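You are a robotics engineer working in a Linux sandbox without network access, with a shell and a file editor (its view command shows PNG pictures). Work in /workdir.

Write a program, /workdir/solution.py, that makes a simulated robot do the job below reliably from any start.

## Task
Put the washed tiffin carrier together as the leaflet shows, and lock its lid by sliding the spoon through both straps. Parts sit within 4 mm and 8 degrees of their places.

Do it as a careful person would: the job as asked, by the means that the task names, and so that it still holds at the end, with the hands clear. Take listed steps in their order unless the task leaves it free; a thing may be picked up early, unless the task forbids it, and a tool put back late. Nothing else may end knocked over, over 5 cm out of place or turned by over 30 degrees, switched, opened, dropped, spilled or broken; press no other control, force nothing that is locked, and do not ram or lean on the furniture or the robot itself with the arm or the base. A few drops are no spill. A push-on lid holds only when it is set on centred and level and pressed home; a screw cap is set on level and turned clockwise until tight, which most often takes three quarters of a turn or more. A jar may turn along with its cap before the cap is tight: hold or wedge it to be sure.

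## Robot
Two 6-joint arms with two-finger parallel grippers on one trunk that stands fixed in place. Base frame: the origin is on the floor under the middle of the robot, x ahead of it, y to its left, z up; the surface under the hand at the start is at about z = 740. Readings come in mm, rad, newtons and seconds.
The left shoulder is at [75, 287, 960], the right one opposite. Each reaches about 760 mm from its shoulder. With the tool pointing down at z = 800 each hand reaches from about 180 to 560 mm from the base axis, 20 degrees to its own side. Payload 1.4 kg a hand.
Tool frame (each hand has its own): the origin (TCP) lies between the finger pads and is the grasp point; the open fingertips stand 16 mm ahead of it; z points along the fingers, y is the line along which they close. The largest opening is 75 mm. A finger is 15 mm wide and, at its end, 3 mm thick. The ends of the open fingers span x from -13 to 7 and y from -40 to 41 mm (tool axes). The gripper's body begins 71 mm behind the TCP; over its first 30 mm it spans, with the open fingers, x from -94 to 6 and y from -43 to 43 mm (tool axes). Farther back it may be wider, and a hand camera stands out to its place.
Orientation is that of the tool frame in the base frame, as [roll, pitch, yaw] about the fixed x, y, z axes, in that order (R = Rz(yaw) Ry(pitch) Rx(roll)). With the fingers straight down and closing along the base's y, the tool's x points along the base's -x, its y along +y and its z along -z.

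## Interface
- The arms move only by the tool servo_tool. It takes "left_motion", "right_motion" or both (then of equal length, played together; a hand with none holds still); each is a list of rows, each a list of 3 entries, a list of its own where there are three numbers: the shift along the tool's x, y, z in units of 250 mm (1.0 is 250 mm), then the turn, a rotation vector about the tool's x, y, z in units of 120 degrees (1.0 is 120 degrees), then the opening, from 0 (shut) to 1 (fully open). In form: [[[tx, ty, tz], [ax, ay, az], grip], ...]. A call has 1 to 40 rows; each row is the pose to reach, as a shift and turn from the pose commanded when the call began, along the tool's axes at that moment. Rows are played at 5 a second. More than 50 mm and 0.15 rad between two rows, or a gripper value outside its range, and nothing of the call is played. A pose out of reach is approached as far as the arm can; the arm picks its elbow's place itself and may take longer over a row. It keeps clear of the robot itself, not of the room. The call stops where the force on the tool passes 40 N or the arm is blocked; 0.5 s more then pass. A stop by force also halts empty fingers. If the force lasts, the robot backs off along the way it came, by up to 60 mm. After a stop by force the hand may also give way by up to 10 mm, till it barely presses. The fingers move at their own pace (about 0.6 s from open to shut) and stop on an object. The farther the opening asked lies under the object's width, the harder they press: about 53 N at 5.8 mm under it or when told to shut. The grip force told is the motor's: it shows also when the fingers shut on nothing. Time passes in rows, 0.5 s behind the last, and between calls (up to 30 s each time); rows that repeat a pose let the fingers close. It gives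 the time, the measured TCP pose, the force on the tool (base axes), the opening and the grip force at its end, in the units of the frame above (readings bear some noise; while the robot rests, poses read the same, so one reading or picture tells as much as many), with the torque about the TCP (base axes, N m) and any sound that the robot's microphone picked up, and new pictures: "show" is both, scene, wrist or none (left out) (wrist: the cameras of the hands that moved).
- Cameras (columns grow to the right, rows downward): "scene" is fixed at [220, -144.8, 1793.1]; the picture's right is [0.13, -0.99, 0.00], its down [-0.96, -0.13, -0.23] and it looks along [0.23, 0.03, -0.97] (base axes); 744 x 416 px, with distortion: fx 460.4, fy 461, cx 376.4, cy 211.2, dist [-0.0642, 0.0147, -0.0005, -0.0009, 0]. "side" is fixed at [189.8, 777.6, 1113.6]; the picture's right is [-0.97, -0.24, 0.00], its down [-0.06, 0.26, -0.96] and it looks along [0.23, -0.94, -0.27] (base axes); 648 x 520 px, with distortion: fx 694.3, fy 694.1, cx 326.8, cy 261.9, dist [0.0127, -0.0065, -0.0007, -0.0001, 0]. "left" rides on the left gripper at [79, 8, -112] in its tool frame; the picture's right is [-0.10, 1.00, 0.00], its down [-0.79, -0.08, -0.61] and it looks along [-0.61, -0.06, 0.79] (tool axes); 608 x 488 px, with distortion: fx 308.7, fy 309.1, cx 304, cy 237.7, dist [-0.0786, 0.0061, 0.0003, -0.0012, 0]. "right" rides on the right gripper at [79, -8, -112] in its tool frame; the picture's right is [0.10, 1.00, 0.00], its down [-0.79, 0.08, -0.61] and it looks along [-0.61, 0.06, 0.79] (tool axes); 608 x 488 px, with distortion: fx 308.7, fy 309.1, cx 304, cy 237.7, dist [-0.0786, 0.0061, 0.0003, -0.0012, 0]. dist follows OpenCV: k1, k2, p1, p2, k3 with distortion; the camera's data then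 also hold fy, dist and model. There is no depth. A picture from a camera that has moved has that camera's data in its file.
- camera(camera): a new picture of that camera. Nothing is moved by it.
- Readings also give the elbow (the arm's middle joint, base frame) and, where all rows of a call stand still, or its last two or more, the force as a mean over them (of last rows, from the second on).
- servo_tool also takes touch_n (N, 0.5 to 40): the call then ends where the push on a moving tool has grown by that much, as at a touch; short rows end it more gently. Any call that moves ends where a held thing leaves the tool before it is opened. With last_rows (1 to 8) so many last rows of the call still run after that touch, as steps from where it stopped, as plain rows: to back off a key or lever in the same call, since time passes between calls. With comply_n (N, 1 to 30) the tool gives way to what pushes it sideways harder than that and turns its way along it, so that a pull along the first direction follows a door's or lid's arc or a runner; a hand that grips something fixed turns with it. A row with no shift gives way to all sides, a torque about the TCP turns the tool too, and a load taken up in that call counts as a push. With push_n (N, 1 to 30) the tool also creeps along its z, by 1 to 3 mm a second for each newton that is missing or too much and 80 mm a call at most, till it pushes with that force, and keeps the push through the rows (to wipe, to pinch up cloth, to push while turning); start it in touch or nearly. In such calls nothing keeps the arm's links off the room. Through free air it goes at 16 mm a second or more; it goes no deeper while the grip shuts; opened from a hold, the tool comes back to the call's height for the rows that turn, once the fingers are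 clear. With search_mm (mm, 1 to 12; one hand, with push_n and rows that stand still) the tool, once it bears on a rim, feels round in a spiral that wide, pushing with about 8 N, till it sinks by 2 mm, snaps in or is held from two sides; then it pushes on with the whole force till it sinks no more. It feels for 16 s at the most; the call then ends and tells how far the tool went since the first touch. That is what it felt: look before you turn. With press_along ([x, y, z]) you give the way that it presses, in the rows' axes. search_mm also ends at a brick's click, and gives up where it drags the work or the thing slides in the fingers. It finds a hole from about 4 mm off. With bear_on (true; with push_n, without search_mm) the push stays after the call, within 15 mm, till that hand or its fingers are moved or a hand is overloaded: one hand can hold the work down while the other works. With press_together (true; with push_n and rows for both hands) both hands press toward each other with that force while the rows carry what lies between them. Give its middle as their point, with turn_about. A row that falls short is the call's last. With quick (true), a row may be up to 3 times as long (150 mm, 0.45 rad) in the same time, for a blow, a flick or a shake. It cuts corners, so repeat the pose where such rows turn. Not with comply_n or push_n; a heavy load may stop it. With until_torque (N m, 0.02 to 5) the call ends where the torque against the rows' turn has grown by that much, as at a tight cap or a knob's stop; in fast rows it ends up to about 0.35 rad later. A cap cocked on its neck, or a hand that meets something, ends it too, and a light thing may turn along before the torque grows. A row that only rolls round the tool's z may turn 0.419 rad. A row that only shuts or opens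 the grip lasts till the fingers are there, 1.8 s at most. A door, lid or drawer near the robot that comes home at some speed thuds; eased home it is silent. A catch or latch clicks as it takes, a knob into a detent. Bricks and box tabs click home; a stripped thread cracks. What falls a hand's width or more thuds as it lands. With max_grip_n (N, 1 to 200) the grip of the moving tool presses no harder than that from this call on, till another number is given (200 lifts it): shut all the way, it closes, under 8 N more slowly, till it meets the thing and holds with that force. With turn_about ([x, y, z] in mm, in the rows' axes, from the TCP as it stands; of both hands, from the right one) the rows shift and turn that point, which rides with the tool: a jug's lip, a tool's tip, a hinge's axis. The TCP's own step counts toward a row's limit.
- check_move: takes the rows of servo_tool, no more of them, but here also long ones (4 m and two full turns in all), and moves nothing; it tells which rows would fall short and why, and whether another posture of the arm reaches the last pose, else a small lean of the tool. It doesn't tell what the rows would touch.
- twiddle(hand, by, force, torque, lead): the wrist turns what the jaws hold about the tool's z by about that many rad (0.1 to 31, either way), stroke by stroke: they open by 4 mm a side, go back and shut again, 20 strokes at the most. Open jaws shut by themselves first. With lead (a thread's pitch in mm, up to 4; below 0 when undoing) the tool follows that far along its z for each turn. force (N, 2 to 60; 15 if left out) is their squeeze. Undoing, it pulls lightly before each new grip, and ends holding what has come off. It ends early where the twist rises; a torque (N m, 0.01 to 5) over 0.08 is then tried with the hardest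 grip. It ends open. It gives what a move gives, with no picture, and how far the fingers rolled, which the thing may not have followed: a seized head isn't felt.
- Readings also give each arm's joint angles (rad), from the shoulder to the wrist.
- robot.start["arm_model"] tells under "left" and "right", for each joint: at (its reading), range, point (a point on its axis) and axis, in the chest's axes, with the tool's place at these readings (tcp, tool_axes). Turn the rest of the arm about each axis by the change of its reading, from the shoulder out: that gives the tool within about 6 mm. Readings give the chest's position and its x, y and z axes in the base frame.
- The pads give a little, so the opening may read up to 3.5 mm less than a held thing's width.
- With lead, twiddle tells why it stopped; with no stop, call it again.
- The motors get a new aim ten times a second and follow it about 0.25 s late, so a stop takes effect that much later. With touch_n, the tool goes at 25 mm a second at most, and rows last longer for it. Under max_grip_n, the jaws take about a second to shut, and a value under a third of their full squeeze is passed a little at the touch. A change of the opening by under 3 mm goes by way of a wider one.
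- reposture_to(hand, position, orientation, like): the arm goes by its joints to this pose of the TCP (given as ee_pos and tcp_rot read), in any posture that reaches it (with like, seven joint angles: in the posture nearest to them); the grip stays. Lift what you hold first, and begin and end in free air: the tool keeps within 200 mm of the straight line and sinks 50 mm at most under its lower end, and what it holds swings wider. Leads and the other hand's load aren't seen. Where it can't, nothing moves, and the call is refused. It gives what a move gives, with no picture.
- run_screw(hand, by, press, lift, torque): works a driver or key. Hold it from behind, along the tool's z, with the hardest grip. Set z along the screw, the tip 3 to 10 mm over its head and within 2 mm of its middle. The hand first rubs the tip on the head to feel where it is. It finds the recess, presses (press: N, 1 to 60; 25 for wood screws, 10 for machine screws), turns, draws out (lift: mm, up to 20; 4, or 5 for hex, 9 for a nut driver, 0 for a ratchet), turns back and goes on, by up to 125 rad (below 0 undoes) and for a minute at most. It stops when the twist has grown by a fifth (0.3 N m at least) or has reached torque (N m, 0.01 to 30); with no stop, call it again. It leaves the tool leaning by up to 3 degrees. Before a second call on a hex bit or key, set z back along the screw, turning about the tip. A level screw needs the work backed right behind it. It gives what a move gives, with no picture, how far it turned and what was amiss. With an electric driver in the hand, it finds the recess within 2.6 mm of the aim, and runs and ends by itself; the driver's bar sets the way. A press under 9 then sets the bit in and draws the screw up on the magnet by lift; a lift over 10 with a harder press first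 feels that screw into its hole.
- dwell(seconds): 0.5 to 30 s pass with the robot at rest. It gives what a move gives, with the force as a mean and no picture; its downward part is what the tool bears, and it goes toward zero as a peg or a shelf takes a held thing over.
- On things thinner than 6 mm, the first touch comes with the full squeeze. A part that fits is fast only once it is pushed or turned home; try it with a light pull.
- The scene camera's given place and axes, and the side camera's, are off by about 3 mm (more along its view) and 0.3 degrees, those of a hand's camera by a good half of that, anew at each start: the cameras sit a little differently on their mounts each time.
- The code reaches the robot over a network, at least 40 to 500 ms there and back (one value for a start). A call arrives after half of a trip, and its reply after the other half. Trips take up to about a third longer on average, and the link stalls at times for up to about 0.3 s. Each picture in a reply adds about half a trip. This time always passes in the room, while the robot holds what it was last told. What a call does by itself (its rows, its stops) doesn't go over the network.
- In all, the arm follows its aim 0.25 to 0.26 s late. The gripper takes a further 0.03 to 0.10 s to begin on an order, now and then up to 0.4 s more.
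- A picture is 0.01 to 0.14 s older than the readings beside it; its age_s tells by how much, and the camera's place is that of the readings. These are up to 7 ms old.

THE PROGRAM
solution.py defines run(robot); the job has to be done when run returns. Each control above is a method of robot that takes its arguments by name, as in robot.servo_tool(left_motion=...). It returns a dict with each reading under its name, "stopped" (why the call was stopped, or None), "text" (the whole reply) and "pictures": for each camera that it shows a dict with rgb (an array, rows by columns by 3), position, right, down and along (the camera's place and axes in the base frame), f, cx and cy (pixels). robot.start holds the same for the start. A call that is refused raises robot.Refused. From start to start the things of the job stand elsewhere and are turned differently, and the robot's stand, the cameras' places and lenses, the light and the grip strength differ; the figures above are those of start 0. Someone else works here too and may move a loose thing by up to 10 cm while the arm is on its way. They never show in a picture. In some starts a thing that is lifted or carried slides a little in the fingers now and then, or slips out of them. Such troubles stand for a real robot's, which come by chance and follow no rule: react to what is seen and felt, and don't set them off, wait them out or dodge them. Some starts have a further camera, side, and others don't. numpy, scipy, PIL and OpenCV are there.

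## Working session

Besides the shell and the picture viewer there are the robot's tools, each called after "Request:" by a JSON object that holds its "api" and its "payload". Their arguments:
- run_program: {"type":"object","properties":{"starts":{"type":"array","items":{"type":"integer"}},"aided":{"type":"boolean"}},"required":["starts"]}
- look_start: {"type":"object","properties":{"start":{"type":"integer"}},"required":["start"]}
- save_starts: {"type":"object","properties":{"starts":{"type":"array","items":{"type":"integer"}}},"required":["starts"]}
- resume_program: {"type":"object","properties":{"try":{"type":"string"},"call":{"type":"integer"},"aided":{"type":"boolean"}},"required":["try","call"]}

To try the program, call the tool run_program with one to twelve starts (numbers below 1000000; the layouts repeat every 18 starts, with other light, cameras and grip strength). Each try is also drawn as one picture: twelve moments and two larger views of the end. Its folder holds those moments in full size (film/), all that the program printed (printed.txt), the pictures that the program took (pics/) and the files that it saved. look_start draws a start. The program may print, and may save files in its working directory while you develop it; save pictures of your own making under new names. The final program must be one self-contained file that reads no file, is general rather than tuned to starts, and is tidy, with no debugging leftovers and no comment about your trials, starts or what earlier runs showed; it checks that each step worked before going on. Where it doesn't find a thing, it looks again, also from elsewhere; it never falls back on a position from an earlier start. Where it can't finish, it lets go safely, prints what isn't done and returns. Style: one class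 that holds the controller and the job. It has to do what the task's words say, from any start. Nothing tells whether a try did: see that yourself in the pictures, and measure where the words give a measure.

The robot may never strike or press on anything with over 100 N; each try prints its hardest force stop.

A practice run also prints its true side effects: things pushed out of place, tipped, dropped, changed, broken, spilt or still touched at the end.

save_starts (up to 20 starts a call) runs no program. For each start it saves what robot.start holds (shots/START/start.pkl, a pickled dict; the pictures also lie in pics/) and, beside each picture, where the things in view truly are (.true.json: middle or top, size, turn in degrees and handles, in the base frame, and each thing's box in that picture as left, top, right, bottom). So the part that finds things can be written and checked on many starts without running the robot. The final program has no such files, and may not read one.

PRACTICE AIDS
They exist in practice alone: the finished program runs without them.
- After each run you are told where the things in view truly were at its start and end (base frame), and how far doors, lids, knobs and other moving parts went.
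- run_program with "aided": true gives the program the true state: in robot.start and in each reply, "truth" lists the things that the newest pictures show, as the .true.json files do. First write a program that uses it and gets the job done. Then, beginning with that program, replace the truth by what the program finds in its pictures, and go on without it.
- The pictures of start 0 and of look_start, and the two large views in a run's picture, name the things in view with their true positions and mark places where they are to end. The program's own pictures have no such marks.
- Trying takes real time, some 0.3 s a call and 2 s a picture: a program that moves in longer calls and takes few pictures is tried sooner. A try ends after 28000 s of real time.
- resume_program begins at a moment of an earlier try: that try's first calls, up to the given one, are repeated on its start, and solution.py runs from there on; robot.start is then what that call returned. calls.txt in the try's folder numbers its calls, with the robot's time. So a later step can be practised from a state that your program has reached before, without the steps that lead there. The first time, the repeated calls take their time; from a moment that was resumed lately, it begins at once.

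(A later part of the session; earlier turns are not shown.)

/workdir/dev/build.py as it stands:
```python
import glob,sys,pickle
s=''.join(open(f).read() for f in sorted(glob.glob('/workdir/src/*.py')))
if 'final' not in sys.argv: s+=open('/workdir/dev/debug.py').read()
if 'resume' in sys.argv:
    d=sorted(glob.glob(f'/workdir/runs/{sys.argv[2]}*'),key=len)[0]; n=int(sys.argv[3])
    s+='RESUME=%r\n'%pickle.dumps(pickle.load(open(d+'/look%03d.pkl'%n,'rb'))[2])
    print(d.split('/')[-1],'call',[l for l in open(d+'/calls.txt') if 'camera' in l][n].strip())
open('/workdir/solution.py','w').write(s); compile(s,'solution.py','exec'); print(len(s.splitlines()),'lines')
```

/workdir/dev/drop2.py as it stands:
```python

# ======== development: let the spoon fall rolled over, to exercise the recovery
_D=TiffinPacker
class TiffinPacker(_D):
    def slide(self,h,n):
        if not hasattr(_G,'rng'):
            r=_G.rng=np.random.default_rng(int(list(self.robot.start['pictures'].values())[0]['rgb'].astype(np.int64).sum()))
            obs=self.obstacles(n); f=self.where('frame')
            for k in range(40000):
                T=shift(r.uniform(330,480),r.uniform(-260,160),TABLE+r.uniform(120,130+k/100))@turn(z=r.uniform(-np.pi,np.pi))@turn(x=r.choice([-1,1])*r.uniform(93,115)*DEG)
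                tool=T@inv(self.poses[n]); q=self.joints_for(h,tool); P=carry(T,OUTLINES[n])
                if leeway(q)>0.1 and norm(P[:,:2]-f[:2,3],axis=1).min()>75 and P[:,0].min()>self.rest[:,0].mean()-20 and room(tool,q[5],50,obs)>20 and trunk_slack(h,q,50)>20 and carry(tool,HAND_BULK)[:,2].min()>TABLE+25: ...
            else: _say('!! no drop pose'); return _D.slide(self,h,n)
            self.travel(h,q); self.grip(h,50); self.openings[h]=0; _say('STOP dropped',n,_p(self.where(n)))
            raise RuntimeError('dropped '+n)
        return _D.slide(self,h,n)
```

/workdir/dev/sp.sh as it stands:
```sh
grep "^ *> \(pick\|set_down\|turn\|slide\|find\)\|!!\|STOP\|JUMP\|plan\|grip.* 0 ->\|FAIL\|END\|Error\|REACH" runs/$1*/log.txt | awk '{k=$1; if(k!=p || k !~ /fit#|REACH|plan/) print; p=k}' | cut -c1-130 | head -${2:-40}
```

```bash
cd /workdir && bash dev/sp.sh 053_start331 70 | tail -45; python3 dev/build.py resume 053_start331 88; cat dev/debug.py
```

```text
 > pick divider  c167 t371
  plan divider 2.8 right [23 0 26] tilt 32 [423 -1 794] 0.2s
  grip right 0 -> 2.0 50.2
 plan divider 2.0 right [24 1 26] tilt 32 [423 -1 794] 0.0s
 > pick red  c206 t460
  plan red 0.0 left [5 54 41] tilt 24 [423 -1 828] 0.1s
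  grip left 0 -> 3.9 49.8
 plan red 0.0 left [6 54 41] tilt 24 [423 -2 828] 0.0s
 > pick cup  c242 t537
  plan cup 0.9 right [-5 5 26] tilt 16 [423 -1 835] 2.7s
  grip right 0 -> 48.0 50.5
 plan cup 0.8 right [-4 6 25] tilt 16 [423 -1 835] 0.1s
 > pick lid  c273 t609
  plan lid 0.0 right [-0 -5 39] tilt 24 [423 -1 869] 0.0s
  grip right 0 -> 17.6 49.6
 plan lid 0.0 right [-1 -5 41] tilt 24 [423 -1 869] 0.0s
 > pick spoon  c309 t686
  plan spoon 0.1 right [106 -0 7] tilt 30 [422 -1 880] 0.0s
  grip right 0 -> 31.2 50.0
 plan spoon 0.0 right [106 -1 7] tilt 30 [423 -1 880] 0.0s
 STOP dropped spoon [448.2 153.0 968.5][-40.8 -111.5 97.5]
 !! dropped spoon
 grip right 0 -> 0.0 38.5
 > find spoon c334 t754
 > pick spoon  c336 t756
  plan spoon None 0.0s
  fit#83 left FAIL spo?49/55/38
  !! the spoon lies face down
 > turn_over spoon c345 t784
  > pick spoon  c345 t784
   plan spoon 3.2 left [49 0 -13] tilt 159 [360 0 1000] 0.0s
   grip left 0 -> 7.8 50.1
  plan spoon 0.6 left [49 1 -15] tilt 158 [360 0 1000] 0.0s
  fit#89 left FAIL 
  !! lost sight of the spoon
 grip left 0 -> 7.8 50.6
 fit#90 left FAIL 
plan spoon 0.7 left [49 1 -15] tilt 159 [412 148 744] 0.0s
> set_down spoon  c378 t867
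 !! the spoon lies face down
 > turn_over spoon c395 t908
  > pick spoon  c395 t908
   plan spoon 1.6 left [7 0 -12] tilt 169 [360 0 1000] 0.0s
   grip left 0 -> 7.8 50.4
  plan spoon 0.8 left [7 1 -14] tilt 168 [360 0 1000] 0.0s
053_start331 call 362 820.0 s camera
1911 lines


# ======== development logging
import pickle as _pk, time as _tm, traceback as _tb
_TN={'tiffin frame':'frame','green tin':'green','yellow tin':'yellow','red tin':'red','rice rack':'rack','divider':'divider','sauce cup':'cup','tiffin lid':'lid','long spoon':'spoon'}
_G=SimpleNamespace(f=None,depth=0,pics=[],conf=[],truth={},calls=0,sends=[],last={})
def _say(*a):
    if _G.f is None: _G.f=open('log.txt','w')
    print(' '*_G.depth+' '.join(str(x) for x in a),file=_G.f,flush=True)
def _f(v,d=1): return '['+' '.join('%.*f'%(d,x) for x in np.ravel(v))+']'
def _p(T): return _f(T[:3,3])+_f(rotvec(T)/DEG)
def _arg(a):
    if isinstance(a,(str,int,float)): return a if not isinstance(a,float) else round(a,1)
    if isinstance(a,np.ndarray) and a.shape==(4,4): return _f(a[:3,3],0)
    if isinstance(a,list) and a and isinstance(a[0],str): return ','.join(a)
    return ''
def _wrap(n):
    f=getattr(TiffinPacker,n)
    def g(self,*a,**k):
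        _say('>',n,*[_arg(x) for x in a],'c%d t%.0f'%(_G.calls,self.reading['t'])); _G.depth+=1
        try: return f(self,*a,**k)
        except RuntimeError as e:
            if not hasattr(e,'said'): e.said=1; _say('!!',e)
            raise
        finally: _G.depth-=1
    setattr(TiffinPacker,n,g)
for _n in 'survey find search pick set_down thread lower slide install station_frame recover inspect turn_over'.split():
    if hasattr(TiffinPacker,_n): _wrap(_n)
_conf=support
def support(trust,*a):
    r=_conf(trust,*a); o=trust[a[0]>57]; _G.conf.append((len(trust),trust.mean() if len(trust) else 0,o.mean() if len(o) else 0,r>SEEN)); return r
def _tp(t):
    n=_TN[t['name']]; T=shift(t['centre'][0],t['centre'][1],t['centre'][2]-(SIZES[n].high[2]+SIZES[n].low[2])/2)@turn(z=t['yaw']*DEG)
    return T@shift(-11.7 if n=='divider' else -21 if n=='spoon' else 0)
_B=TiffinPacker
class TiffinPacker(_B):
    def picture(self,c):
        self.note(self.robot.dwell(seconds=0.5)); r=self.robot.camera(camera=c); _G.calls+=2; p=r['pictures'][c]; p['n']=len(_G.pics)
        _G.truth={_TN[t['name']]:t for t in r.get('truth') or [] if t['name'] in _TN}
        for n,t in _G.truth.items():
            o=_G.last.get(n); par=self.parents.get(n)
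            if o and o[1] not in HANDS and par not in HANDS and (norm(np.array(o[0]['centre'])-t['centre'])>8 or abs(t['tilt']-o[0]['tilt'])>10): _say('JUMP',n,o[0]['centre'],o[0]['yaw'],'->',t['centre'],t['yaw'],t['tilt'])
            _G.last[n]=(t,par)
        st={k:v for k,v in self.__dict__.items() if k!='robot' and not callable(v)}; st['reading']={k:v for k,v in self.reading.items() if k!='pictures'}
        _pk.dump((c,p,st,_G.truth),open('look%03d.pkl'%p['n'],'wb')); _G.pics.append(c)
        return balanced(p,self.gains[c])
    def fit(self,c,p,wanted=()):
        _G.conf=[]; r=_B.fit(self,c,p,wanted); names=self.known()
        s=' '.join('%s%s%d/%.0f/%.0f'%(n[:3],':' if ok else '?',k,100*m,100*o) for n,(k,m,o,ok) in zip(names,_G.conf[-len(names):]) if k>=10 and n not in self.done and (n in wanted or not ok or not wanted))
        _say('fit#%d'%p.get('n',-1),c,'OK' if r else 'FAIL',s)
        for n in wanted:
            if r and c!='scene' and self.parents[n] and (n!='lid' or 'lid' not in self.done):
                o=['  ',n]
                if self.parents[n] in HANDS: o+=['hold',_f(inv(self.poses[n])[:3,3]),'lean %.1f'%(lean_of(self.where(n))/DEG)]
                if n!='frame' and norm(self.in_frame(n)[:2,3])<(200 if n=='spoon' else 30):
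                    o+=['rel',_p(shift(z=-SEATS[n])@self.in_frame(n)),'frame',_f(self.where('frame')[:3,3])]
                    if n in _G.truth and 'frame' in _G.truth:
                        T=shift(z=-SEATS[n])@inv(_tp(_G.truth['frame']))@_tp(_G.truth[n])
                        if np.cos(_G.truth['frame']['yaw']*DEG-yaw_of(self.where('frame')))<0: T=turn(z=np.pi)@T
                        o+=['TRUE',_f(T[:3,3]),'yaw %.0f'%(wrap(yaw_of(T),2*np.pi/FOLDS[n])/DEG)]
                if n in _G.truth: o+=['tilt',_G.truth[n].get('tilt')]
                _say(*o)
        return r
    def send(self,h,c):
        try: _B.send(self,h,c)
        finally:
            r=self.reading
            if r['stopped'] and self.load(h): _say('STOP at',_p(self.where(self.load(h))))
            if 'out of reach' in r['text']: _say('REACH',[l[:220] for l in r['text'].split('\n') if 'out of reach' in l])
            _G.calls+=(len(c)+39)//40
            if r.get('sound') or r.get('sounds'): _say('SOUND',r.get('sound') or r.get('sounds'))
    def follow(self,h,way,learn=True):
        q0=self.joints[h].copy(); c0=self.commands[h].copy(); _B.follow(self,h,way,learn)
        _G.sends.append((h,len(way),learn and h not in self.jolted,self.load(h) and (self.load(h),self.poses[self.load(h)]),q0,c0,np.array(way[-1]),self.commands[h].copy(),self.joints[h].copy(),np.array(way)))
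    def settle(self,h,tool,spot,tol,tries=8):
        def m(): T=inv(spot)@self.where(h)@inv(tool)@spot; return _p(T)
        a=m(); n=len(_G.sends); _B.settle(self,h,tool,spot,tol,tries); n=len(_G.sends)-n
        _say('settle',a,*(['x%d'%n,m()] if n else []))
    def put(self,h,name,goal,tolerance=None,*a,**k):
        _B.put(self,h,name,goal,tolerance,*a,**k)
        if tolerance is None: _say('put',_p(inv(goal)@self.where(name)),'F',self.reading[h+'_force'])
    def grip(self,h,o):
        def tell(w):
            n=self.load(h)
            if o and n in ('cup','rack','divider') and norm(self.in_frame(n)[:2,3])<20:
                tr={_TN[t['name']]:t for t in self.robot.camera(camera=h).get('truth') or [] if t['name'] in _TN}
                if n in tr and 'frame' in tr: _say(w,n,'world est',_f((self.where(n)-self.where('frame'))[:3,3]-(0,0,SEATS[n])),'true',_f((_tp(tr[n])-_tp(tr['frame']))[:3,3]-(0,0,SEATS[n]),0),tr[n]['tilt'],'tin',tr[self.top()]['centre'],'toolx',_f(self.where(h)[:2,0]))
        _B.grip(self,h,o); _say('grip',h,o,'->',self.reading[h+'_grip_width'],self.reading[h+'_grasp_force'])
    def plan(self,name,source,goals):
        t=_tm.process_time(); r=_B.plan(self,name,source,goals)
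        if (source is None or np.allclose(source,self.where(name))) and not (source is not None and goals[0][0] is source): _say('plan',name,*(('%.1f'%r.cost,r.hand,_f(r.hold[:3,3],0),'tilt %.0f'%(180-lean_of(r.hold)/DEG),_f(r.goal[:3,3],0)) if r else [None]),'%.1fs'%(_tm.process_time()-t))
        return r
def run(robot):
    if 'RESUME' in globals():
        job=object.__new__(TiffinPacker); job.gone=set(); job.alarms=[]; job.__dict__.update(_pk.loads(RESUME)); job.robot=robot; job.survey=lambda:0; job.station_frame=lambda:1; job.done=[]; job.insist=lambda n,f=job.insist,d=[n for n in ORDER if job.parents[n]=="frame"]: n in d or f(n)
    else: job=TiffinPacker(robot)
    try: job.run()
    except Exception: _say(_tb.format_exc()); print(_tb.format_exc()[-200:])
    _say('END t',job.reading['t'],'cpu',round(_tm.process_time()),'pics',len(_G.pics),job.done); _pk.dump(_G.sends,open('sends.pkl','wb'))
```

Request:
{"api": "resume_program", "payload": {"try": "053_start331", "call": 362, "aided": true}}

```text
start 331: the program ran to its end; ended at 980 s after 67 calls; force stops 0; side effects: none; picture: runs/054_start331/film.png
truly, at the start (base frame, mm): tiffin frame middle [542.0, -80.0, 820.0], turned -91.0 degrees; green tin middle [338.0, -406.0, 763.0], turned 143.0 degrees; yellow tin middle [500.0, 149.0, 763.0], turned -96.0 degrees; red tin middle [335.0, 141.0, 763.0], turned 122.0 degrees; rice rack middle [420.0, -128.0, 755.0], turned -90.0 degrees; divider middle [359.0, -249.0, 755.0], turned -91.0 degrees; sauce cup middle [509.0, -244.0, 754.0], turned -124.0 degrees; tiffin lid middle [539.0, -381.0, 762.0], turned -6.0 degrees; long spoon middle [269.0, -119.0, 757.0], turned -95.0 degrees; spoon rest middle [269.0, -116.0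, 748.0], turned -95.0 degrees; thumb nut middle [306.0, 280.0, 748.0], turned -90.0 degrees; new washer middle [391.0, 275.0, 759.0], turned -90.0 degrees; knurled headgear middle [476.0, 265.0, 778.0], turned -90.0 degrees; tiffin leaflet middle [735.0, -150.0, 873.0], turned -90.0 degrees
truly, at the end (base frame, mm): tiffin frame middle [422.0, 0.0, 820.0], turned -90.0 degrees; green tin middle [423.0, -1.0, 767.0], turned -90.0 degrees; yellow tin middle [421.0, 1.0, 809.0], turned -90.0 degrees; red tin middle [423.0, 0.0, 851.0], turned 90.0 degrees; rice rack middle [422.0, 0.0, 766.0], turned -90.0 degrees; divider middle [422.0, -13.0, 808.0], turned -90.0 degrees; sauce cup middle [422.0, 1.0, 849.0], turned -66.0 degrees; tiffin lid middle [423.0, 1.0, 890.0], turned 90.0 degrees; long spoon middle [422.0, -21.0, 881.0], turned -90.0 degrees; spoon rest middle [269.0, -116.0, 748.0], turned -95.0 degrees; cross handle middle [311.0, 525.0, 746.0], turned -75.0 degrees; thumb nut middle [306.0, 280.0, 748.0], turned -90.0 degrees; scrap tray middle [441.0, 565.0, 753.0], turned -88.0 degrees
```

```bash
cd /workdir && cut -c1-170 runs/054_start331/log.txt | head -60; cat runs/054_start331/printed.txt
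```

```text
> install spoon c0 t820
 > turn_over spoon c0 t820
  plan spoon 0.6 left [49 0 -16] tilt 159 [360 0 1000] 0.0s
  fit#0 left OK spo:14/85/0
     spoon hold [49.4 0.4 -13.5] lean 91.6 rel [-8.8 -61.1 116.9][79.6 54.2 53.5] frame [422.5 -1.4 739.9] TRUE [-4.1 -61.1 116.5] yaw 73 tilt 90
  fit#1 right OK spo:54/72/73
     spoon hold [51.0 0.5 -13.0] lean 91.7 rel [-6.4 -62.6 117.2][78.3 57.2 56.2] frame [422.6 -1.3 739.9] TRUE [-3.1 -61.1 117.5] yaw 73 tilt 90
  fit#2 right OK spo:53/61/59
     spoon hold [53.0 1.2 -12.7] lean 89.1 rel [-6.9 -64.6 117.4][76.0 55.9 57.5] frame [422.6 -1.2 739.9] TRUE [-3.1 -61.1 117.5] yaw 73 tilt 90
  settle [1.1 2.4 -0.2][0.0 0.2 0.3] x2 [-0.0 0.5 -0.1][0.3 -0.3 0.2]
  grip right 0 -> 31.2 50.2
  grip left 24 -> 23.8 0.0
  fit#3 right OK spo:48/65/62
     spoon hold [105.1 -0.6 6.3] lean 90.7 rel [-5.4 -63.7 118.3][77.2 57.1 57.2] frame [422.6 -1.2 739.9] TRUE [-3.1 -61.1 118.5] yaw 73 tilt 90
> install spoon c19 t872
 plan spoon 0.0 right [105 -1 6] tilt 21 [423 -1 880] 0.0s
 > slide right spoon c19 t872
  fit#4 right OK spo:49/74/70
     spoon hold [104.5 -0.5 5.4] lean 0.8 rel [168.3 1.6 20.1][0.6 0.4 -0.2] frame [421.9 -1.9 739.9] TRUE [170.0 3.6 20.5] yaw 1 tilt 0
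  fit#5 left OK fra:128/80/77 spo:58/78/73
     spoon hold [104.5 -0.5 4.2] lean 3.0 rel [168.2 2.9 20.8][3.0 0.1 0.4] frame [422.4 -2.0 739.9] TRUE [170.0 3.6 20.5] yaw 1 tilt 0
  settle [0.2 1.3 0.5][0.3 -0.0 -0.0]
  fit#6 right OK spo:48/71/68
     spoon hold [103.7 -0.6 4.7] lean 0.4 rel [160.3 2.1 2.7][0.2 0.3 -0.2] frame [421.1 -1.2 739.9] TRUE [162.0 3.0 2.5] yaw 0 tilt 2
  fit#7 left OK fra:128/78/76 spo:58/80/75
     spoon hold [102.9 -0.6 3.8] lean 1.3 rel [161.1 2.6 3.3][1.2 0.1 0.2] frame [422.1 -1.5 739.9] TRUE [162.0 3.0 2.5] yaw 0 tilt 2
  settle [0.1 -1.4 0.7][0.1 0.0 0.3] x1 [0.9 0.5 -0.1][-0.0 -0.3 -0.2]
  settle [13.9 0.5 -0.1][-0.0 -0.3 -0.2] x1 [-0.0 -0.9 -0.2][-0.0 -0.4 -0.0]
  fit#8 right OK spo:45/71/65
     spoon hold [102.6 -0.7 3.8] lean 0.3 rel [139.3 -1.9 2.6][-0.3 -0.2 -0.7] frame [421.6 -1.0 739.9] TRUE [138.0 -1.0 2.5] yaw 0 tilt 4
  fit#9 left OK fra:127/76/73 spo:55/78/72
     spoon hold [103.0 -0.7 3.7] lean 0.3 rel [138.4 -1.2 2.4][0.1 -0.3 -0.2] frame [422.0 -1.6 739.9] TRUE [138.0 0.0 2.5] yaw 0 tilt 4
  settle [-1.0 0.9 1.6][0.2 0.1 0.2] x1 [0.8 -0.2 0.6][-0.1 -0.1 0.1]
  fit#10 right OK spo:37/68/68
     spoon hold [102.8 -0.7 4.3] lean 0.8 rel [32.6 -0.3 3.3][-0.7 0.4 -0.1] frame [422.2 -1.2 739.9] TRUE [33.0 0.0 2.5] yaw 0 tilt 4
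  fit#11 left OK fra:120/76/75 spo:47/70/70
     spoon hold [103.2 -0.7 4.1] lean 0.2 rel [32.1 -0.3 3.0][0.0 0.1 0.0] frame [422.3 -1.3 739.9] TRUE [33.0 0.0 2.5] yaw 0 tilt 4
  settle [0.7 -0.9 1.2][0.3 0.1 0.2] x4 [1.1 0.3 -0.1][0.5 -0.4 -0.1]
  settle [14.1 0.3 -0.1][0.5 -0.4 -0.1] x1 [0.1 1.2 0.1][1.6 -0.4 -0.3]
  fit#12 right OK spo:32/66/56
     spoon hold [103.0 -0.8 4.5] lean 1.3 rel [13.0 1.6 3.4][1.3 0.1 -0.3] frame [421.5 -0.0 739.9] TRUE [13.0 2.0 3.5] yaw 0 tilt 2
  fit#13 left OK fra:119/77/75 spo:44/75/67
     spoon hold [103.2 -0.8 4.5] lean 1.5 rel [12.4 1.5 3.1][1.5 0.0 -0.3] frame [421.8 -0.8 739.9] TRUE [13.0 2.0 3.5] yaw 0 tilt 2
  settle [0.2 0.5 0.6][-0.0 0.0 -0.1]
  fit#14 right OK spo:28/68/58
     spoon hold [103.1 -0.9 4.6] lean 0.8 rel [-0.5 0.3 2.9][-0.4 0.7 -0.1] frame [422.6 -1.9 739.9] TRUE [0.0 0.0 2.5] yaw 0 tilt 4
  fit#15 left OK fra:118/76/73 spo:47/63/65
     spoon hold [103.4 -0.9 4.5] lean 0.2 rel [-0.4 0.4 2.1][0.1 0.1 -0.1] frame [422.2 -1.0 739.9] TRUE [0.0 0.0 2.5] yaw 0 tilt 4
 grip right 52 -> 51.9 0.1
 fit#16 left OK spo:73/72/76
    spoon rel [-0.6 -0.3 0.5][0.4 0.1 0.5] frame [422.2 -1.2 739.9] TRUE [0.0 0.0 0.5] yaw 0 tilt 0
 fit#17 right OK spo:37/77/77
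    spoon rel [-0.3 -0.1 0.4][0.4 -0.0 0.1] frame [422.5 -1.5 739.9] TRUE [0.0 0.0 0.5] yaw 0 tilt 0
END t 979.9 cpu 9 pics 18 ['green', 'rack', 'yellow', 'divider', 'red', 'cup', 'lid', 'spoon']
```

View /workdir/runs/054_start331/film.png

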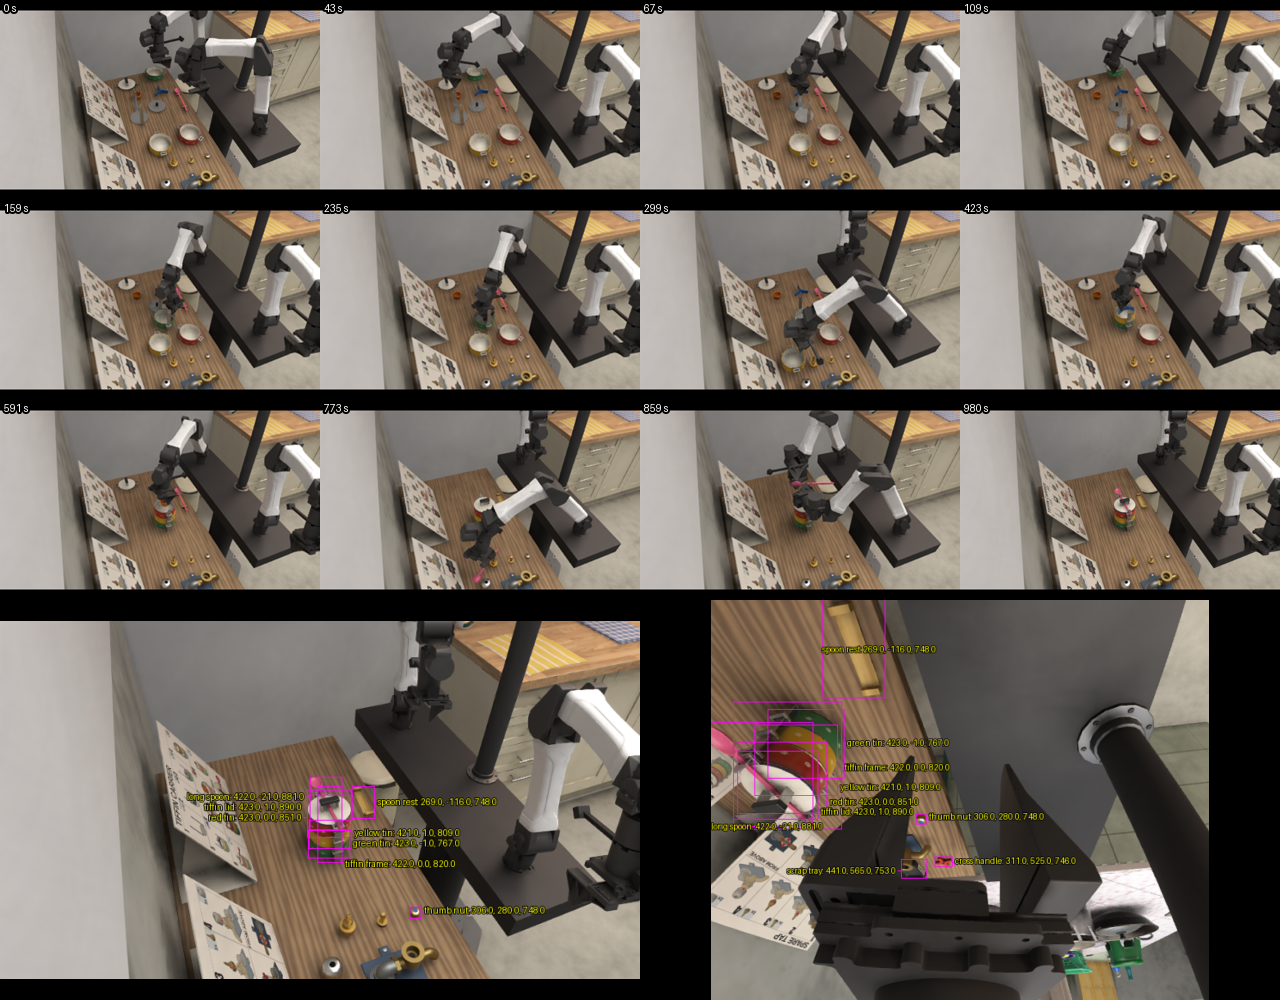

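```bash
cd /workdir && python3 dev/build.py && cat dev/drop2.py >> solution.py
```

```text
1910 lines
```

Request:
{"api": "run_program", "payload": {"starts": [331,332,337,347,338,339,340,341], "aided": true}}

```text
start 331: the program ran to its end; ended at 1064 s after 459 calls; force stops 0; side effects: none; picture: runs/055_start331/film.png
truly, at the start (base frame, mm): tiffin frame middle [542.0, -80.0, 820.0], turned -91.0 degrees; green tin middle [338.0, -406.0, 763.0], turned 143.0 degrees; yellow tin middle [500.0, 149.0, 763.0], turned -96.0 degrees; red tin middle [335.0, 141.0, 763.0], turned 122.0 degrees; rice rack middle [420.0, -128.0, 755.0], turned -90.0 degrees; divider middle [359.0, -249.0, 755.0], turned -91.0 degrees; sauce cup middle [509.0, -244.0, 754.0], turned -124.0 degrees; tiffin lid middle [539.0, -381.0, 762.0], turned -6.0 degrees; long spoon middle [269.0, -119.0, 757.0], turned -95.0 degrees; spoon rest middle [269.0, -116.0, 748.0], turned -95.0 degrees; thumb nut middle [306.0, 280.0, 748.0], turned -90.0 degrees; new washer middle [391.0, 275.0, 759.0], turned -90.0 degrees; knurled headgear middle [476.0, 265.0, 778.0], turned -90.0 degrees; tiffin leaflet middle [735.0, -150.0, 873.0], turned -90.0 degrees
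truly, at the end (base frame, mm): tiffin frame middle [424.0, 2.0, 820.0], turned -90.0 degrees; green tin middle [423.0, 2.0, 767.0], turned -90.0 degrees; yellow tin middle [424.0, 2.0, 809.0], turned -90.0 degrees; red tin middle [424.0, 1.0, 851.0], turned 91.0 degrees; rice rack middle [424.0, 1.0, 766.0], turned -89.0 degrees; divider middle [424.0, -11.0, 808.0], turned -90.0 degrees; sauce cup middle [424.0, 1.0, 849.0], turned -65.0 degrees; tiffin lid middle [424.0, 1.0, 890.0], turned 91.0 degrees; long spoon middle [425.0, -20.0, 881.0], turned -90.0 degrees; spoon rest middle [269.0, -116.0, 748.0], turned -95.0 degrees; cross handle middle [311.0, 525.0, 746.0], turned -75.0 degrees; thumb nut middle [306.0, 280.0, 748.0], turned -90.0 degrees; scrap tray middle [441.0, 565.0, 753.0], turned -88.0 degrees; new washer middle [391.0, 275.0, 759.0], turned -90.0 degrees
Trying again: dropped spoon.
Trying again: the spoon lies face down.

start 332: the program ran to its end; ended at 949 s after 467 calls; force stops 0; side effects: none; picture: runs/055_start332/film.png
truly, at the start (base frame, mm): tiffin frame middle [567.0, -133.0, 820.0], turned -84.0 degrees; green tin middle [359.0, -391.0, 763.0], turned -154.0 degrees; yellow tin middle [559.0, 84.0, 763.0], turned 76.0 degrees; red tin middle [391.0, 138.0, 763.0], turned 113.0 degrees; rice rack middle [421.0, -101.0, 755.0], turned -91.0 degrees; divider middle [417.0, -238.0, 755.0], turned -36.0 degrees; sauce cup middle [539.0, -304.0, 754.0], turned 130.0 degrees; tiffin lid middle [737.0, -349.0, 762.0], turned -8.0 degrees; long spoon middle [312.0, -132.0, 757.0], turned -92.0 degrees; spoon rest middle [312.0, -129.0, 748.0], turned -92.0 degrees; thumb nut middle [356.0, 280.0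, 748.0], turned -90.0 degrees; new washer middle [441.0, 275.0, 759.0], turned -90.0 degrees; knurled headgear middle [526.0, 265.0, 778.0], turned -90.0 degrees
truly, at the end (base frame, mm): tiffin frame middle [421.0, -17.0, 820.0], turned -89.0 degrees; green tin middle [421.0, -17.0, 767.0], turned -89.0 degrees; yellow tin middle [422.0, -17.0, 809.0], turned 91.0 degrees; red tin middle [422.0, -16.0, 851.0], turned 91.0 degrees; rice rack middle [421.0, -17.0, 766.0], turned -176.0 degrees; divider middle [421.0, -29.0, 808.0], turned -89.0 degrees; sauce cup middle [421.0, -18.0, 849.0], turned 173.0 degrees; tiffin lid middle [421.0, -17.0, 890.0], turned 91.0 degrees; long spoon middle [421.0, -38.0, 881.0], turned -89.0 degrees; spoon rest middle [312.0, -129.0, 748.0], turned -92.0 degrees; cross handle middle [361.0, 525.0, 746.0], turned -75.0 degrees; thumb nut middle [356.0, 280.0, 748.0], turned -90.0 degrees
Trying again: the rack has gone.
Trying again: dropped spoon.

start 337: the program ran to its end; ended at 1248 s after 558 calls; force stops 0; side effects: none; picture: runs/055_start337/film.png
truly, at the start (base frame, mm): tiffin frame middle [596.0, 137.0, 820.0], turned 165.0 degrees; green tin middle [395.0, -188.0, 763.0], turned -11.0 degrees; yellow tin middle [570.0, 301.0, 763.0], turned 175.0 degrees; red tin middle [406.0, 343.0, 763.0], turned -97.0 degrees; rice rack middle [447.0, 91.0, 755.0], turned -81.0 degrees; divider middle [439.0, -47.0, 755.0], turned -24.0 degrees; sauce cup middle [545.0, -23.0, 754.0], turned 100.0 degrees; tiffin lid middle [593.0, -193.0, 762.0], turned 9.0 degrees; long spoon middle [314.0, 72.0, 757.0], turned -88.0 degrees; spoon rest middle [314.0, 75.0, 748.0], turned -88.0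 degrees; thumb nut middle [356.0, 480.0, 748.0], turned -90.0 degrees; new washer middle [441.0, 475.0, 759.0], turned -90.0 degrees; knurled headgear middle [526.0, 465.0, 778.0], turned -90.0 degrees
truly, at the end (base frame, mm): tiffin frame middle [456.0, -37.0, 820.0], turned -91.0 degrees; green tin middle [457.0, -37.0, 767.0], turned 89.0 degrees; yellow tin middle [456.0, -38.0, 809.0], turned 89.0 degrees; red tin middle [456.0, -38.0, 851.0], turned 89.0 degrees; rice rack middle [455.0, -36.0, 766.0], turned -93.0 degrees; divider middle [456.0, -49.0, 808.0], turned -91.0 degrees; sauce cup middle [456.0, -37.0, 849.0], turned 28.0 degrees; tiffin lid middle [455.0, -37.0, 890.0], turned 89.0 degrees; long spoon middle [455.0, -58.0, 881.0], turned -91.0 degrees; thumb nut middle [356.0, 480.0, 748.0], turned -90.0 degrees; spoon rest middle [314.0, 75.0, 748.0], turned -88.0 degrees; new washer middle [441.0, 475.0, 759.0], turned -90.0 degrees; cross handle middle [361.0, 725.0, 746.0], turned -75.0 degrees
Trying again: the frame is not where it was.
Trying again: dropped spoon.
Trying again: the fingers have missed the spoon.
Trying again: the fingers have missed the spoon.
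Trying again: the spoon lies face down.

start 347: the program ran to its end; ended at 997 s after 451 calls; force stops 0; side effects: none; picture: runs/055_start347/film.png
truly, at the start (base frame, mm): tiffin frame middle [446.0, 0.0, 820.0], turned -90.0 degrees; green tin middle [290.0, -231.0, 763.0], turned -58.0 degrees; yellow tin middle [495.0, 237.0, 763.0], turned -107.0 degrees; red tin middle [286.0, 284.0, 763.0], turned 114.0 degrees; rice rack middle [322.0, 88.0, 755.0], turned -98.0 degrees; divider middle [309.0, -67.0, 755.0], turned 8.0 degrees; sauce cup middle [540.0, 32.0, 754.0], turned 100.0 degrees; tiffin lid middle [476.0, -168.0, 762.0], turned -2.0 degrees; long spoon middle [225.0, -4.0, 757.0], turned -94.0 degrees; spoon rest middle [225.0, -1.0, 748.0], turned -94.0 degrees; new washer middle [341.0, 425.0, 759.0], turned -90.0 degrees; thumb nut middle [256.0, 430.0, 748.0], turned -90.0 degrees; knurled headgear middle [426.0, 415.0, 778.0], turned -90.0 degrees; tiffin leaflet middle [685.0, 0.0, 873.0], turned -90.0 degrees; bell cover middle [496.0, 500.0, 760.0], turned -90.0 degrees
truly, at the end (base frame, mm): tiffin frame middle [446.0, 0.0, 820.0], turned -90.0 degrees; green tin middle [445.0, -1.0, 767.0], turned 90.0 degrees; yellow tin middle [446.0, -1.0, 809.0], turned -90.0 degrees; red tin middle [446.0, 0.0, 851.0], turned 90.0 degrees; rice rack middle [444.0, -1.0, 766.0], turned -159.0 degrees; divider middle [447.0, -13.0, 808.0], turned -91.0 degrees; sauce cup middle [447.0, 1.0, 849.0], turned 25.0 degrees; tiffin lid middle [446.0, 0.0, 890.0], turned -90.0 degrees; long spoon middle [446.0, -22.0, 881.0], turned -90.0 degrees; spoon rest middle [225.0, -1.0, 748.0], turned -94.0 degrees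; thumb nut middle [256.0, 430.0, 748.0], turned -90.0 degrees; cross handle middle [261.0, 675.0, 746.0], turned -75.0 degrees; new washer middle [341.0, 425.0, 759.0], turned -90.0 degrees; knurled headgear middle [426.0, 415.0, 778.0], turned -90.0 degrees; scrap tray middle [391.0, 715.0, 753.0], turned -88.0 degrees
Trying again: dropped spoon.
Trying again: the spoon lies face down.

start 338: the program ran to its end; ended at 1155 s after 553 calls; force stops 0; side effects: none; picture: runs/055_start338/film.png
truly, at the start (base frame, mm): tiffin frame middle [593.0, -138.0, 820.0], turned 73.0 degrees; green tin middle [373.0, -311.0, 763.0], turned 9.0 degrees; yellow tin middle [572.0, 172.0, 763.0], turned -24.0 degrees; red tin middle [382.0, 185.0, 763.0], turned -113.0 degrees; rice rack middle [426.0, 0.0, 755.0], turned -104.0 degrees; divider middle [444.0, -148.0, 755.0], turned 179.0 degrees; sauce cup middle [620.0, 25.0, 754.0], turned -23.0 degrees; tiffin lid middle [564.0, -324.0, 762.0], turned 22.0 degrees; long spoon middle [316.0, -120.0, 757.0], turned -92.0 degrees; spoon rest middle [317.0, -117.0, 748.0], turned -92.0 degrees; thumb nut middle [356.0, 330.0, 748.0], turned -90.0 degrees; new washer middle [441.0, 325.0, 759.0], turned -90.0 degrees; knurled headgear middle [526.0, 315.0, 778.0], turned -90.0 degrees
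truly, at the end (base frame, mm): tiffin frame middle [457.0, -25.0, 820.0], turned 90.0 degrees; green tin middle [456.0, -25.0, 767.0], turned 90.0 degrees; yellow tin middle [456.0, -25.0, 809.0], turned -89.0 degrees; red tin middle [455.0, -24.0, 851.0], turned 90.0 degrees; rice rack middle [456.0, -25.0, 766.0], turned 169.0 degrees; divider middle [446.0, -19.0, 808.0], turned 150.0 degrees; sauce cup middle [456.0, -25.0, 849.0], turned 53.0 degrees; tiffin lid middle [455.0, -24.0, 890.0], turned 90.0 degrees; long spoon middle [558.0, -47.0, 744.0], turned -119.0 degrees; spoon rest middle [317.0, -117.0, 748.0], turned -92.0 degrees; new washer middle [441.0, 325.0, 759.0], turned -90.0 degrees; thumb nut middle [356.0, 330.0, 748.0], turned -90.0 degrees; tiffin leaflet middle [785.0, -100.0, 873.0], turned -90.0 degrees; knurled headgear middle [526.0, 315.0, 778.0], turned -90.0 degrees
Trying again: the rack has gone.
Trying again: dropped spoon.
Trying again: the right hand did not get there: the robot is in its own way.
Trying again: the left hand did not get there: the robot is in its own way.
Trying again: the left hand did not get there: the robot is in its own way.
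Trying again: the left hand did not get there: the robot is in its own way.
Trying again: the left hand did not get there: the robot is in its own way.
Trying again: the left hand did not get there: the robot is in its own way.
Trying again: the left hand did not get there: the robot is in its own way.
Trying again: the left hand did not get there: the robot is in its own way.
Stopped: the spoon could not be put in its place. Not done: spoon.

start 339: the program ran to its end; ended at 851 s after 420 calls; force stops 0; side effects: none; picture: runs/055_start339/film.png
truly, at the start (base frame, mm): tiffin frame middle [538.0, -106.0, 820.0], turned -97.0 degrees; green tin middle [340.0, -338.0, 763.0], turned -7.0 degrees; yellow tin middle [520.0, 81.0, 763.0], turned 2.0 degrees; red tin middle [342.0, 183.0, 763.0], turned -58.0 degrees; rice rack middle [368.0, -57.0, 755.0], turned -90.0 degrees; divider middle [413.0, -190.0, 755.0], turned -21.0 degrees; sauce cup middle [520.0, -223.0, 754.0], turned -96.0 degrees; tiffin lid middle [514.0, -326.0, 762.0], turned 2.0 degrees; long spoon middle [284.0, -101.0, 757.0], turned -90.0 degrees; spoon rest middle [284.0, -98.0, 748.0], turned -90.0 degrees; thumb nut middle [306.0, 330.0, 748.0], turned -90.0 degrees; new washer middle [391.0, 325.0, 759.0], turned -90.0 degrees; knurled headgear middle [476.0, 315.0, 778.0], turned -90.0 degrees; tiffin leaflet middle [710.0, -85.0, 873.0], turned -90.0 degrees
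truly, at the end (base frame, mm): tiffin frame middle [450.0, -49.0, 820.0], turned -90.0 degrees; green tin middle [449.0, -50.0, 767.0], turned 90.0 degrees; yellow tin middle [450.0, -49.0, 809.0], turned -90.0 degrees; red tin middle [450.0, -50.0, 851.0], turned -90.0 degrees; rice rack middle [450.0, -49.0, 766.0], turned -179.0 degrees; divider middle [461.0, -43.0, 808.0], turned 30.0 degrees; sauce cup middle [450.0, -50.0, 849.0], turned -127.0 degrees; tiffin lid middle [450.0, -50.0, 890.0], turned -90.0 degrees; long spoon middle [451.0, -70.0, 881.0], turned -90.0 degrees; spoon rest middle [284.0, -98.0, 748.0], turned -90.0 degrees; thumb nut middle [306.0, 330.0, 748.0], turned -90.0 degrees; new washer middle [391.0, 325.0, 759.0], turned -90.0 degrees; scrap tray middle [441.0, 615.0, 753.0], turned -88.0 degrees
Trying again: the rack has gone.
Trying again: dropped spoon.

start 340: the program ran to its end; ended at 1049 s after 538 calls; force stops 0; side effects: none; picture: runs/055_start340/film.png
truly, at the start (base frame, mm): tiffin frame middle [539.0, -25.0, 820.0], turned -155.0 degrees; green tin middle [315.0, -289.0, 763.0], turned 2.0 degrees; yellow tin middle [516.0, 203.0, 763.0], turned 171.0 degrees; red tin middle [324.0, 177.0, 763.0], turned 29.0 degrees; rice rack middle [378.0, 17.0, 755.0], turned -81.0 degrees; divider middle [362.0, -152.0, 755.0], turned 171.0 degrees; sauce cup middle [468.0, -169.0, 754.0], turned -104.0 degrees; tiffin lid middle [524.0, -286.0, 762.0], turned 7.0 degrees; long spoon middle [275.0, -47.0, 757.0], turned -88.0 degrees; spoon rest middle [275.0, -44.0, 748.0], turned -88.0 degrees; thumb nut middle [306.0, 380.0, 748.0], turned -90.0 degrees; new washer middle [391.0,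 375.0, 759.0], turned -90.0 degrees; knurled headgear middle [476.0, 365.0, 778.0], turned -90.0 degrees
truly, at the end (base frame, mm): tiffin frame middle [425.0, -9.0, 820.0], turned -88.0 degrees; green tin middle [425.0, -10.0, 767.0], turned 92.0 degrees; yellow tin middle [426.0, -10.0, 809.0], turned 92.0 degrees; red tin middle [425.0, -9.0, 851.0], turned -88.0 degrees; rice rack middle [425.0, -10.0, 766.0], turned -175.0 degrees; divider middle [426.0, -21.0, 808.0], turned -88.0 degrees; sauce cup middle [425.0, -10.0, 849.0], turned -118.0 degrees; tiffin lid middle [426.0, -8.0, 890.0], turned -88.0 degrees; long spoon middle [427.0, -30.0, 881.0], turned -89.0 degrees; spoon rest middle [275.0, -44.0, 748.0], turned -88.0 degrees; thumb nut middle [306.0, 380.0, 748.0], turned -90.0 degrees; cross handle middle [311.0, 625.0, 746.0], turned -75.0 degrees; new washer middle [391.0, 375.0, 759.0], turned -90.0 degrees
Trying again: dropped spoon.
Trying again: the fingers have missed the spoon.
Trying again: the fingers have missed the spoon.
Trying again: the right hand did not get there: stopped in row 10 (right hand): the held thing left the tool; the commanded pose is now the measured one.

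start 341: the program ran to its end; ended at 1004 s after 446 calls; force stops 0; side effects: none; picture: runs/055_start341/film.png
truly, at the start (base frame, mm): tiffin frame middle [536.0, -49.0, 820.0], turned -3.0 degrees; green tin middle [321.0, -362.0, 763.0], turned -43.0 degrees; yellow tin middle [541.0, 125.0, 763.0], turned 82.0 degrees; red tin middle [346.0, 188.0, 763.0], turned 131.0 degrees; rice rack middle [396.0, -4.0, 755.0], turned -89.0 degrees; divider middle [376.0, -181.0, 755.0], turned 82.0 degrees; sauce cup middle [532.0, -145.0, 754.0], turned -92.0 degrees; tiffin lid middle [523.0, -327.0, 762.0], turned 1.0 degrees; long spoon middle [273.0, -34.0, 757.0], turned -89.0 degrees; spoon rest middle [273.0, -30.0, 748.0], turned -89.0 degrees; thumb nut middle [306.0, 330.0, 748.0], turned -90.0 degrees; new washer middle [391.0, 325.0, 759.0], turned -90.0 degrees; knurled headgear middle [476.0, 315.0, 778.0], turned -90.0 degrees; bell cover middle [546.0, 400.0, 760.0], turned -90.0 degrees
truly, at the end (base frame, mm): tiffin frame middle [425.0, -19.0, 820.0], turned -90.0 degrees; green tin middle [424.0, -20.0, 767.0], turned 90.0 degrees; yellow tin middle [425.0, -19.0, 809.0], turned 90.0 degrees; red tin middle [426.0, -19.0, 851.0], turned 91.0 degrees; rice rack middle [426.0, -18.0, 766.0], turned 180.0 degrees; divider middle [437.0, -12.0, 808.0], turned 31.0 degrees; sauce cup middle [425.0, -21.0, 849.0], turned -77.0 degrees; tiffin lid middle [427.0, -20.0, 890.0], turned -90.0 degrees; long spoon middle [425.0, -41.0, 881.0], turned -89.0 degrees; spoon rest middle [273.0, -30.0, 748.0], turned -89.0 degrees; cross handle middle [311.0, 575.0, 746.0], turned -75.0 degrees; thumb nut middle [306.0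, 330.0, 748.0], turned -90.0 degrees; new washer middle [391.0, 325.0, 759.0], turned -90.0 degrees
Trying again: dropped spoon.
```

```bash
cd /workdir && awk '/STOP dropped/{f=1} f' runs/055_start338/log.txt | cut -c1-260 | head -70
```

```text
 STOP dropped spoon [472.6 149.7 890.9][-66.7 -96.8 74.3]
 !! dropped spoon
> recover c388 t835
 grip right 0 -> 2.2 60.5
 fit#96 right FAIL 
 fit#96 right FAIL 
 fit#96 right FAIL 
 fit#96 right FAIL 
 fit#96 right FAIL spo?15/32/32
 fit#96 right FAIL spo?17/32/32
 fit#96 right FAIL spo?31/29/28
 fit#97 scene OK fra:170/80/83 spo?44/2/2
> install spoon c396 t855
 plan spoon 0.2 right [109 -2 7] tilt 20 [468 -28 880] 0.0s
 > slide right spoon c396 t855
  fit#98 right FAIL spo?10/23/23
  fit#98 right FAIL 
  fit#98 right FAIL 
  fit#98 right FAIL 
  fit#98 right FAIL spo?19/11/11
  fit#98 right FAIL spo?19/13/13
  fit#98 right FAIL spo?24/6/6
  fit#99 left FAIL fra:127/81/81 spo?33/34/23
  fit#99 left OK fra:127/81/82 spo?35/45/44
     spoon hold [110.0 -3.2 -5.5] lean 4.7 rel [167.9 3.5 41.6][2.5 3.9 -0.0] frame [469.1 -27.3 740.0] TRUE [141.8 33.8 41.5] yaw -16 tilt 87
  fit#99 left OK fra:127/81/82 spo:40/57/39
     spoon hold [111.5 -5.5 -13.7] lean 8.1 rel [165.3 1.3 41.7][8.0 -0.5 1.5] frame [469.2 -27.5 740.0] TRUE [141.8 33.8 41.5] yaw -16 tilt 87
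  fit#99 left FAIL fra:126/81/82 spo?34/34/24
  fit#99 left FAIL fra:126/81/82 spo?38/35/27
  fit#99 left FAIL fra:126/81/82 spo?77/7/6
  fit#99 left FAIL fra:126/81/82 spo?82/10/9
  settle [0.4 0.4 1.9][0.4 0.1 0.2] x1 [-0.1 0.2 0.7][0.5 -0.3 0.3]
  fit#100 right FAIL 
  fit#100 right FAIL 
  fit#100 right FAIL 
  fit#100 right FAIL 
  fit#100 right FAIL 
  fit#100 right FAIL 
  fit#100 right FAIL 
  fit#101 left OK fra:123/81/81 spo:53/57/53
     spoon hold [109.3 -4.0 -12.3] lean 2.7 rel [156.1 3.3 6.5][1.7 -2.1 2.5] frame [467.3 -29.8 740.0] TRUE [134.8 31.8 1.5] yaw -16 tilt 88
  settle [-0.8 0.7 0.7][0.0 -0.1 -0.1] x2 [-0.8 0.3 -0.5][0.2 -0.4 0.1]
  settle [12.2 0.3 -0.5][0.2 -0.4 0.1] x1 [-1.8 -1.3 0.8][-0.4 -0.1 -0.1]
  fit#102 right FAIL 
  fit#102 right FAIL 
  fit#102 right FAIL 
  fit#102 right FAIL 
  fit#102 right FAIL 
  fit#102 right FAIL 
  fit#102 right FAIL 
  fit#103 left OK fra:116/81/82 spo:52/54/44
     spoon hold [111.4 -3.9 -15.7] lean 1.4 rel [134.1 -5.1 3.8][-0.3 -1.4 0.9] frame [467.5 -29.8 740.0] TRUE [116.1 28.8 -3.5] yaw -19 tilt 90
  put [-0.8 -0.6 0.4][-0.0 0.1 -0.1] F [-2.0, -0.4, -0.8]
  settle [-0.3 0.4 0.1][0.0 0.0 -0.1]
  fit#104 right FAIL 
  fit#104 right FAIL 
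  fit#104 right FAIL 
  fit#104 right FAIL 
  fit#104 right FAIL 
  fit#104 right FAIL 
  fit#104 right FAIL 
  fit#105 left OK fra:121/81/82 spo:55/56/50
     spoon hold [115.3 -3.7 -16.3] lean 0.2 rel [154.1 -3.1 2.8][-0.2 0.1 0.9] frame [468.2 -30.0 740.0] TRUE [138.1 33.8 -4.5] yaw -19 tilt 90
  settle [0.4 0.4 0.5][0.2 -0.0 0.1]
  settle [13.4 0.4 0.5][0.2 -0.0 0.1] x1 [-0.9 -0.6 1.1][-0.7 0.1 -0.3]
  fit#106 right FAIL 
  fit#106 right FAIL 
  fit#106 right FAIL 
  fit#106 right FAIL 
  fit#106 right FAIL 
```

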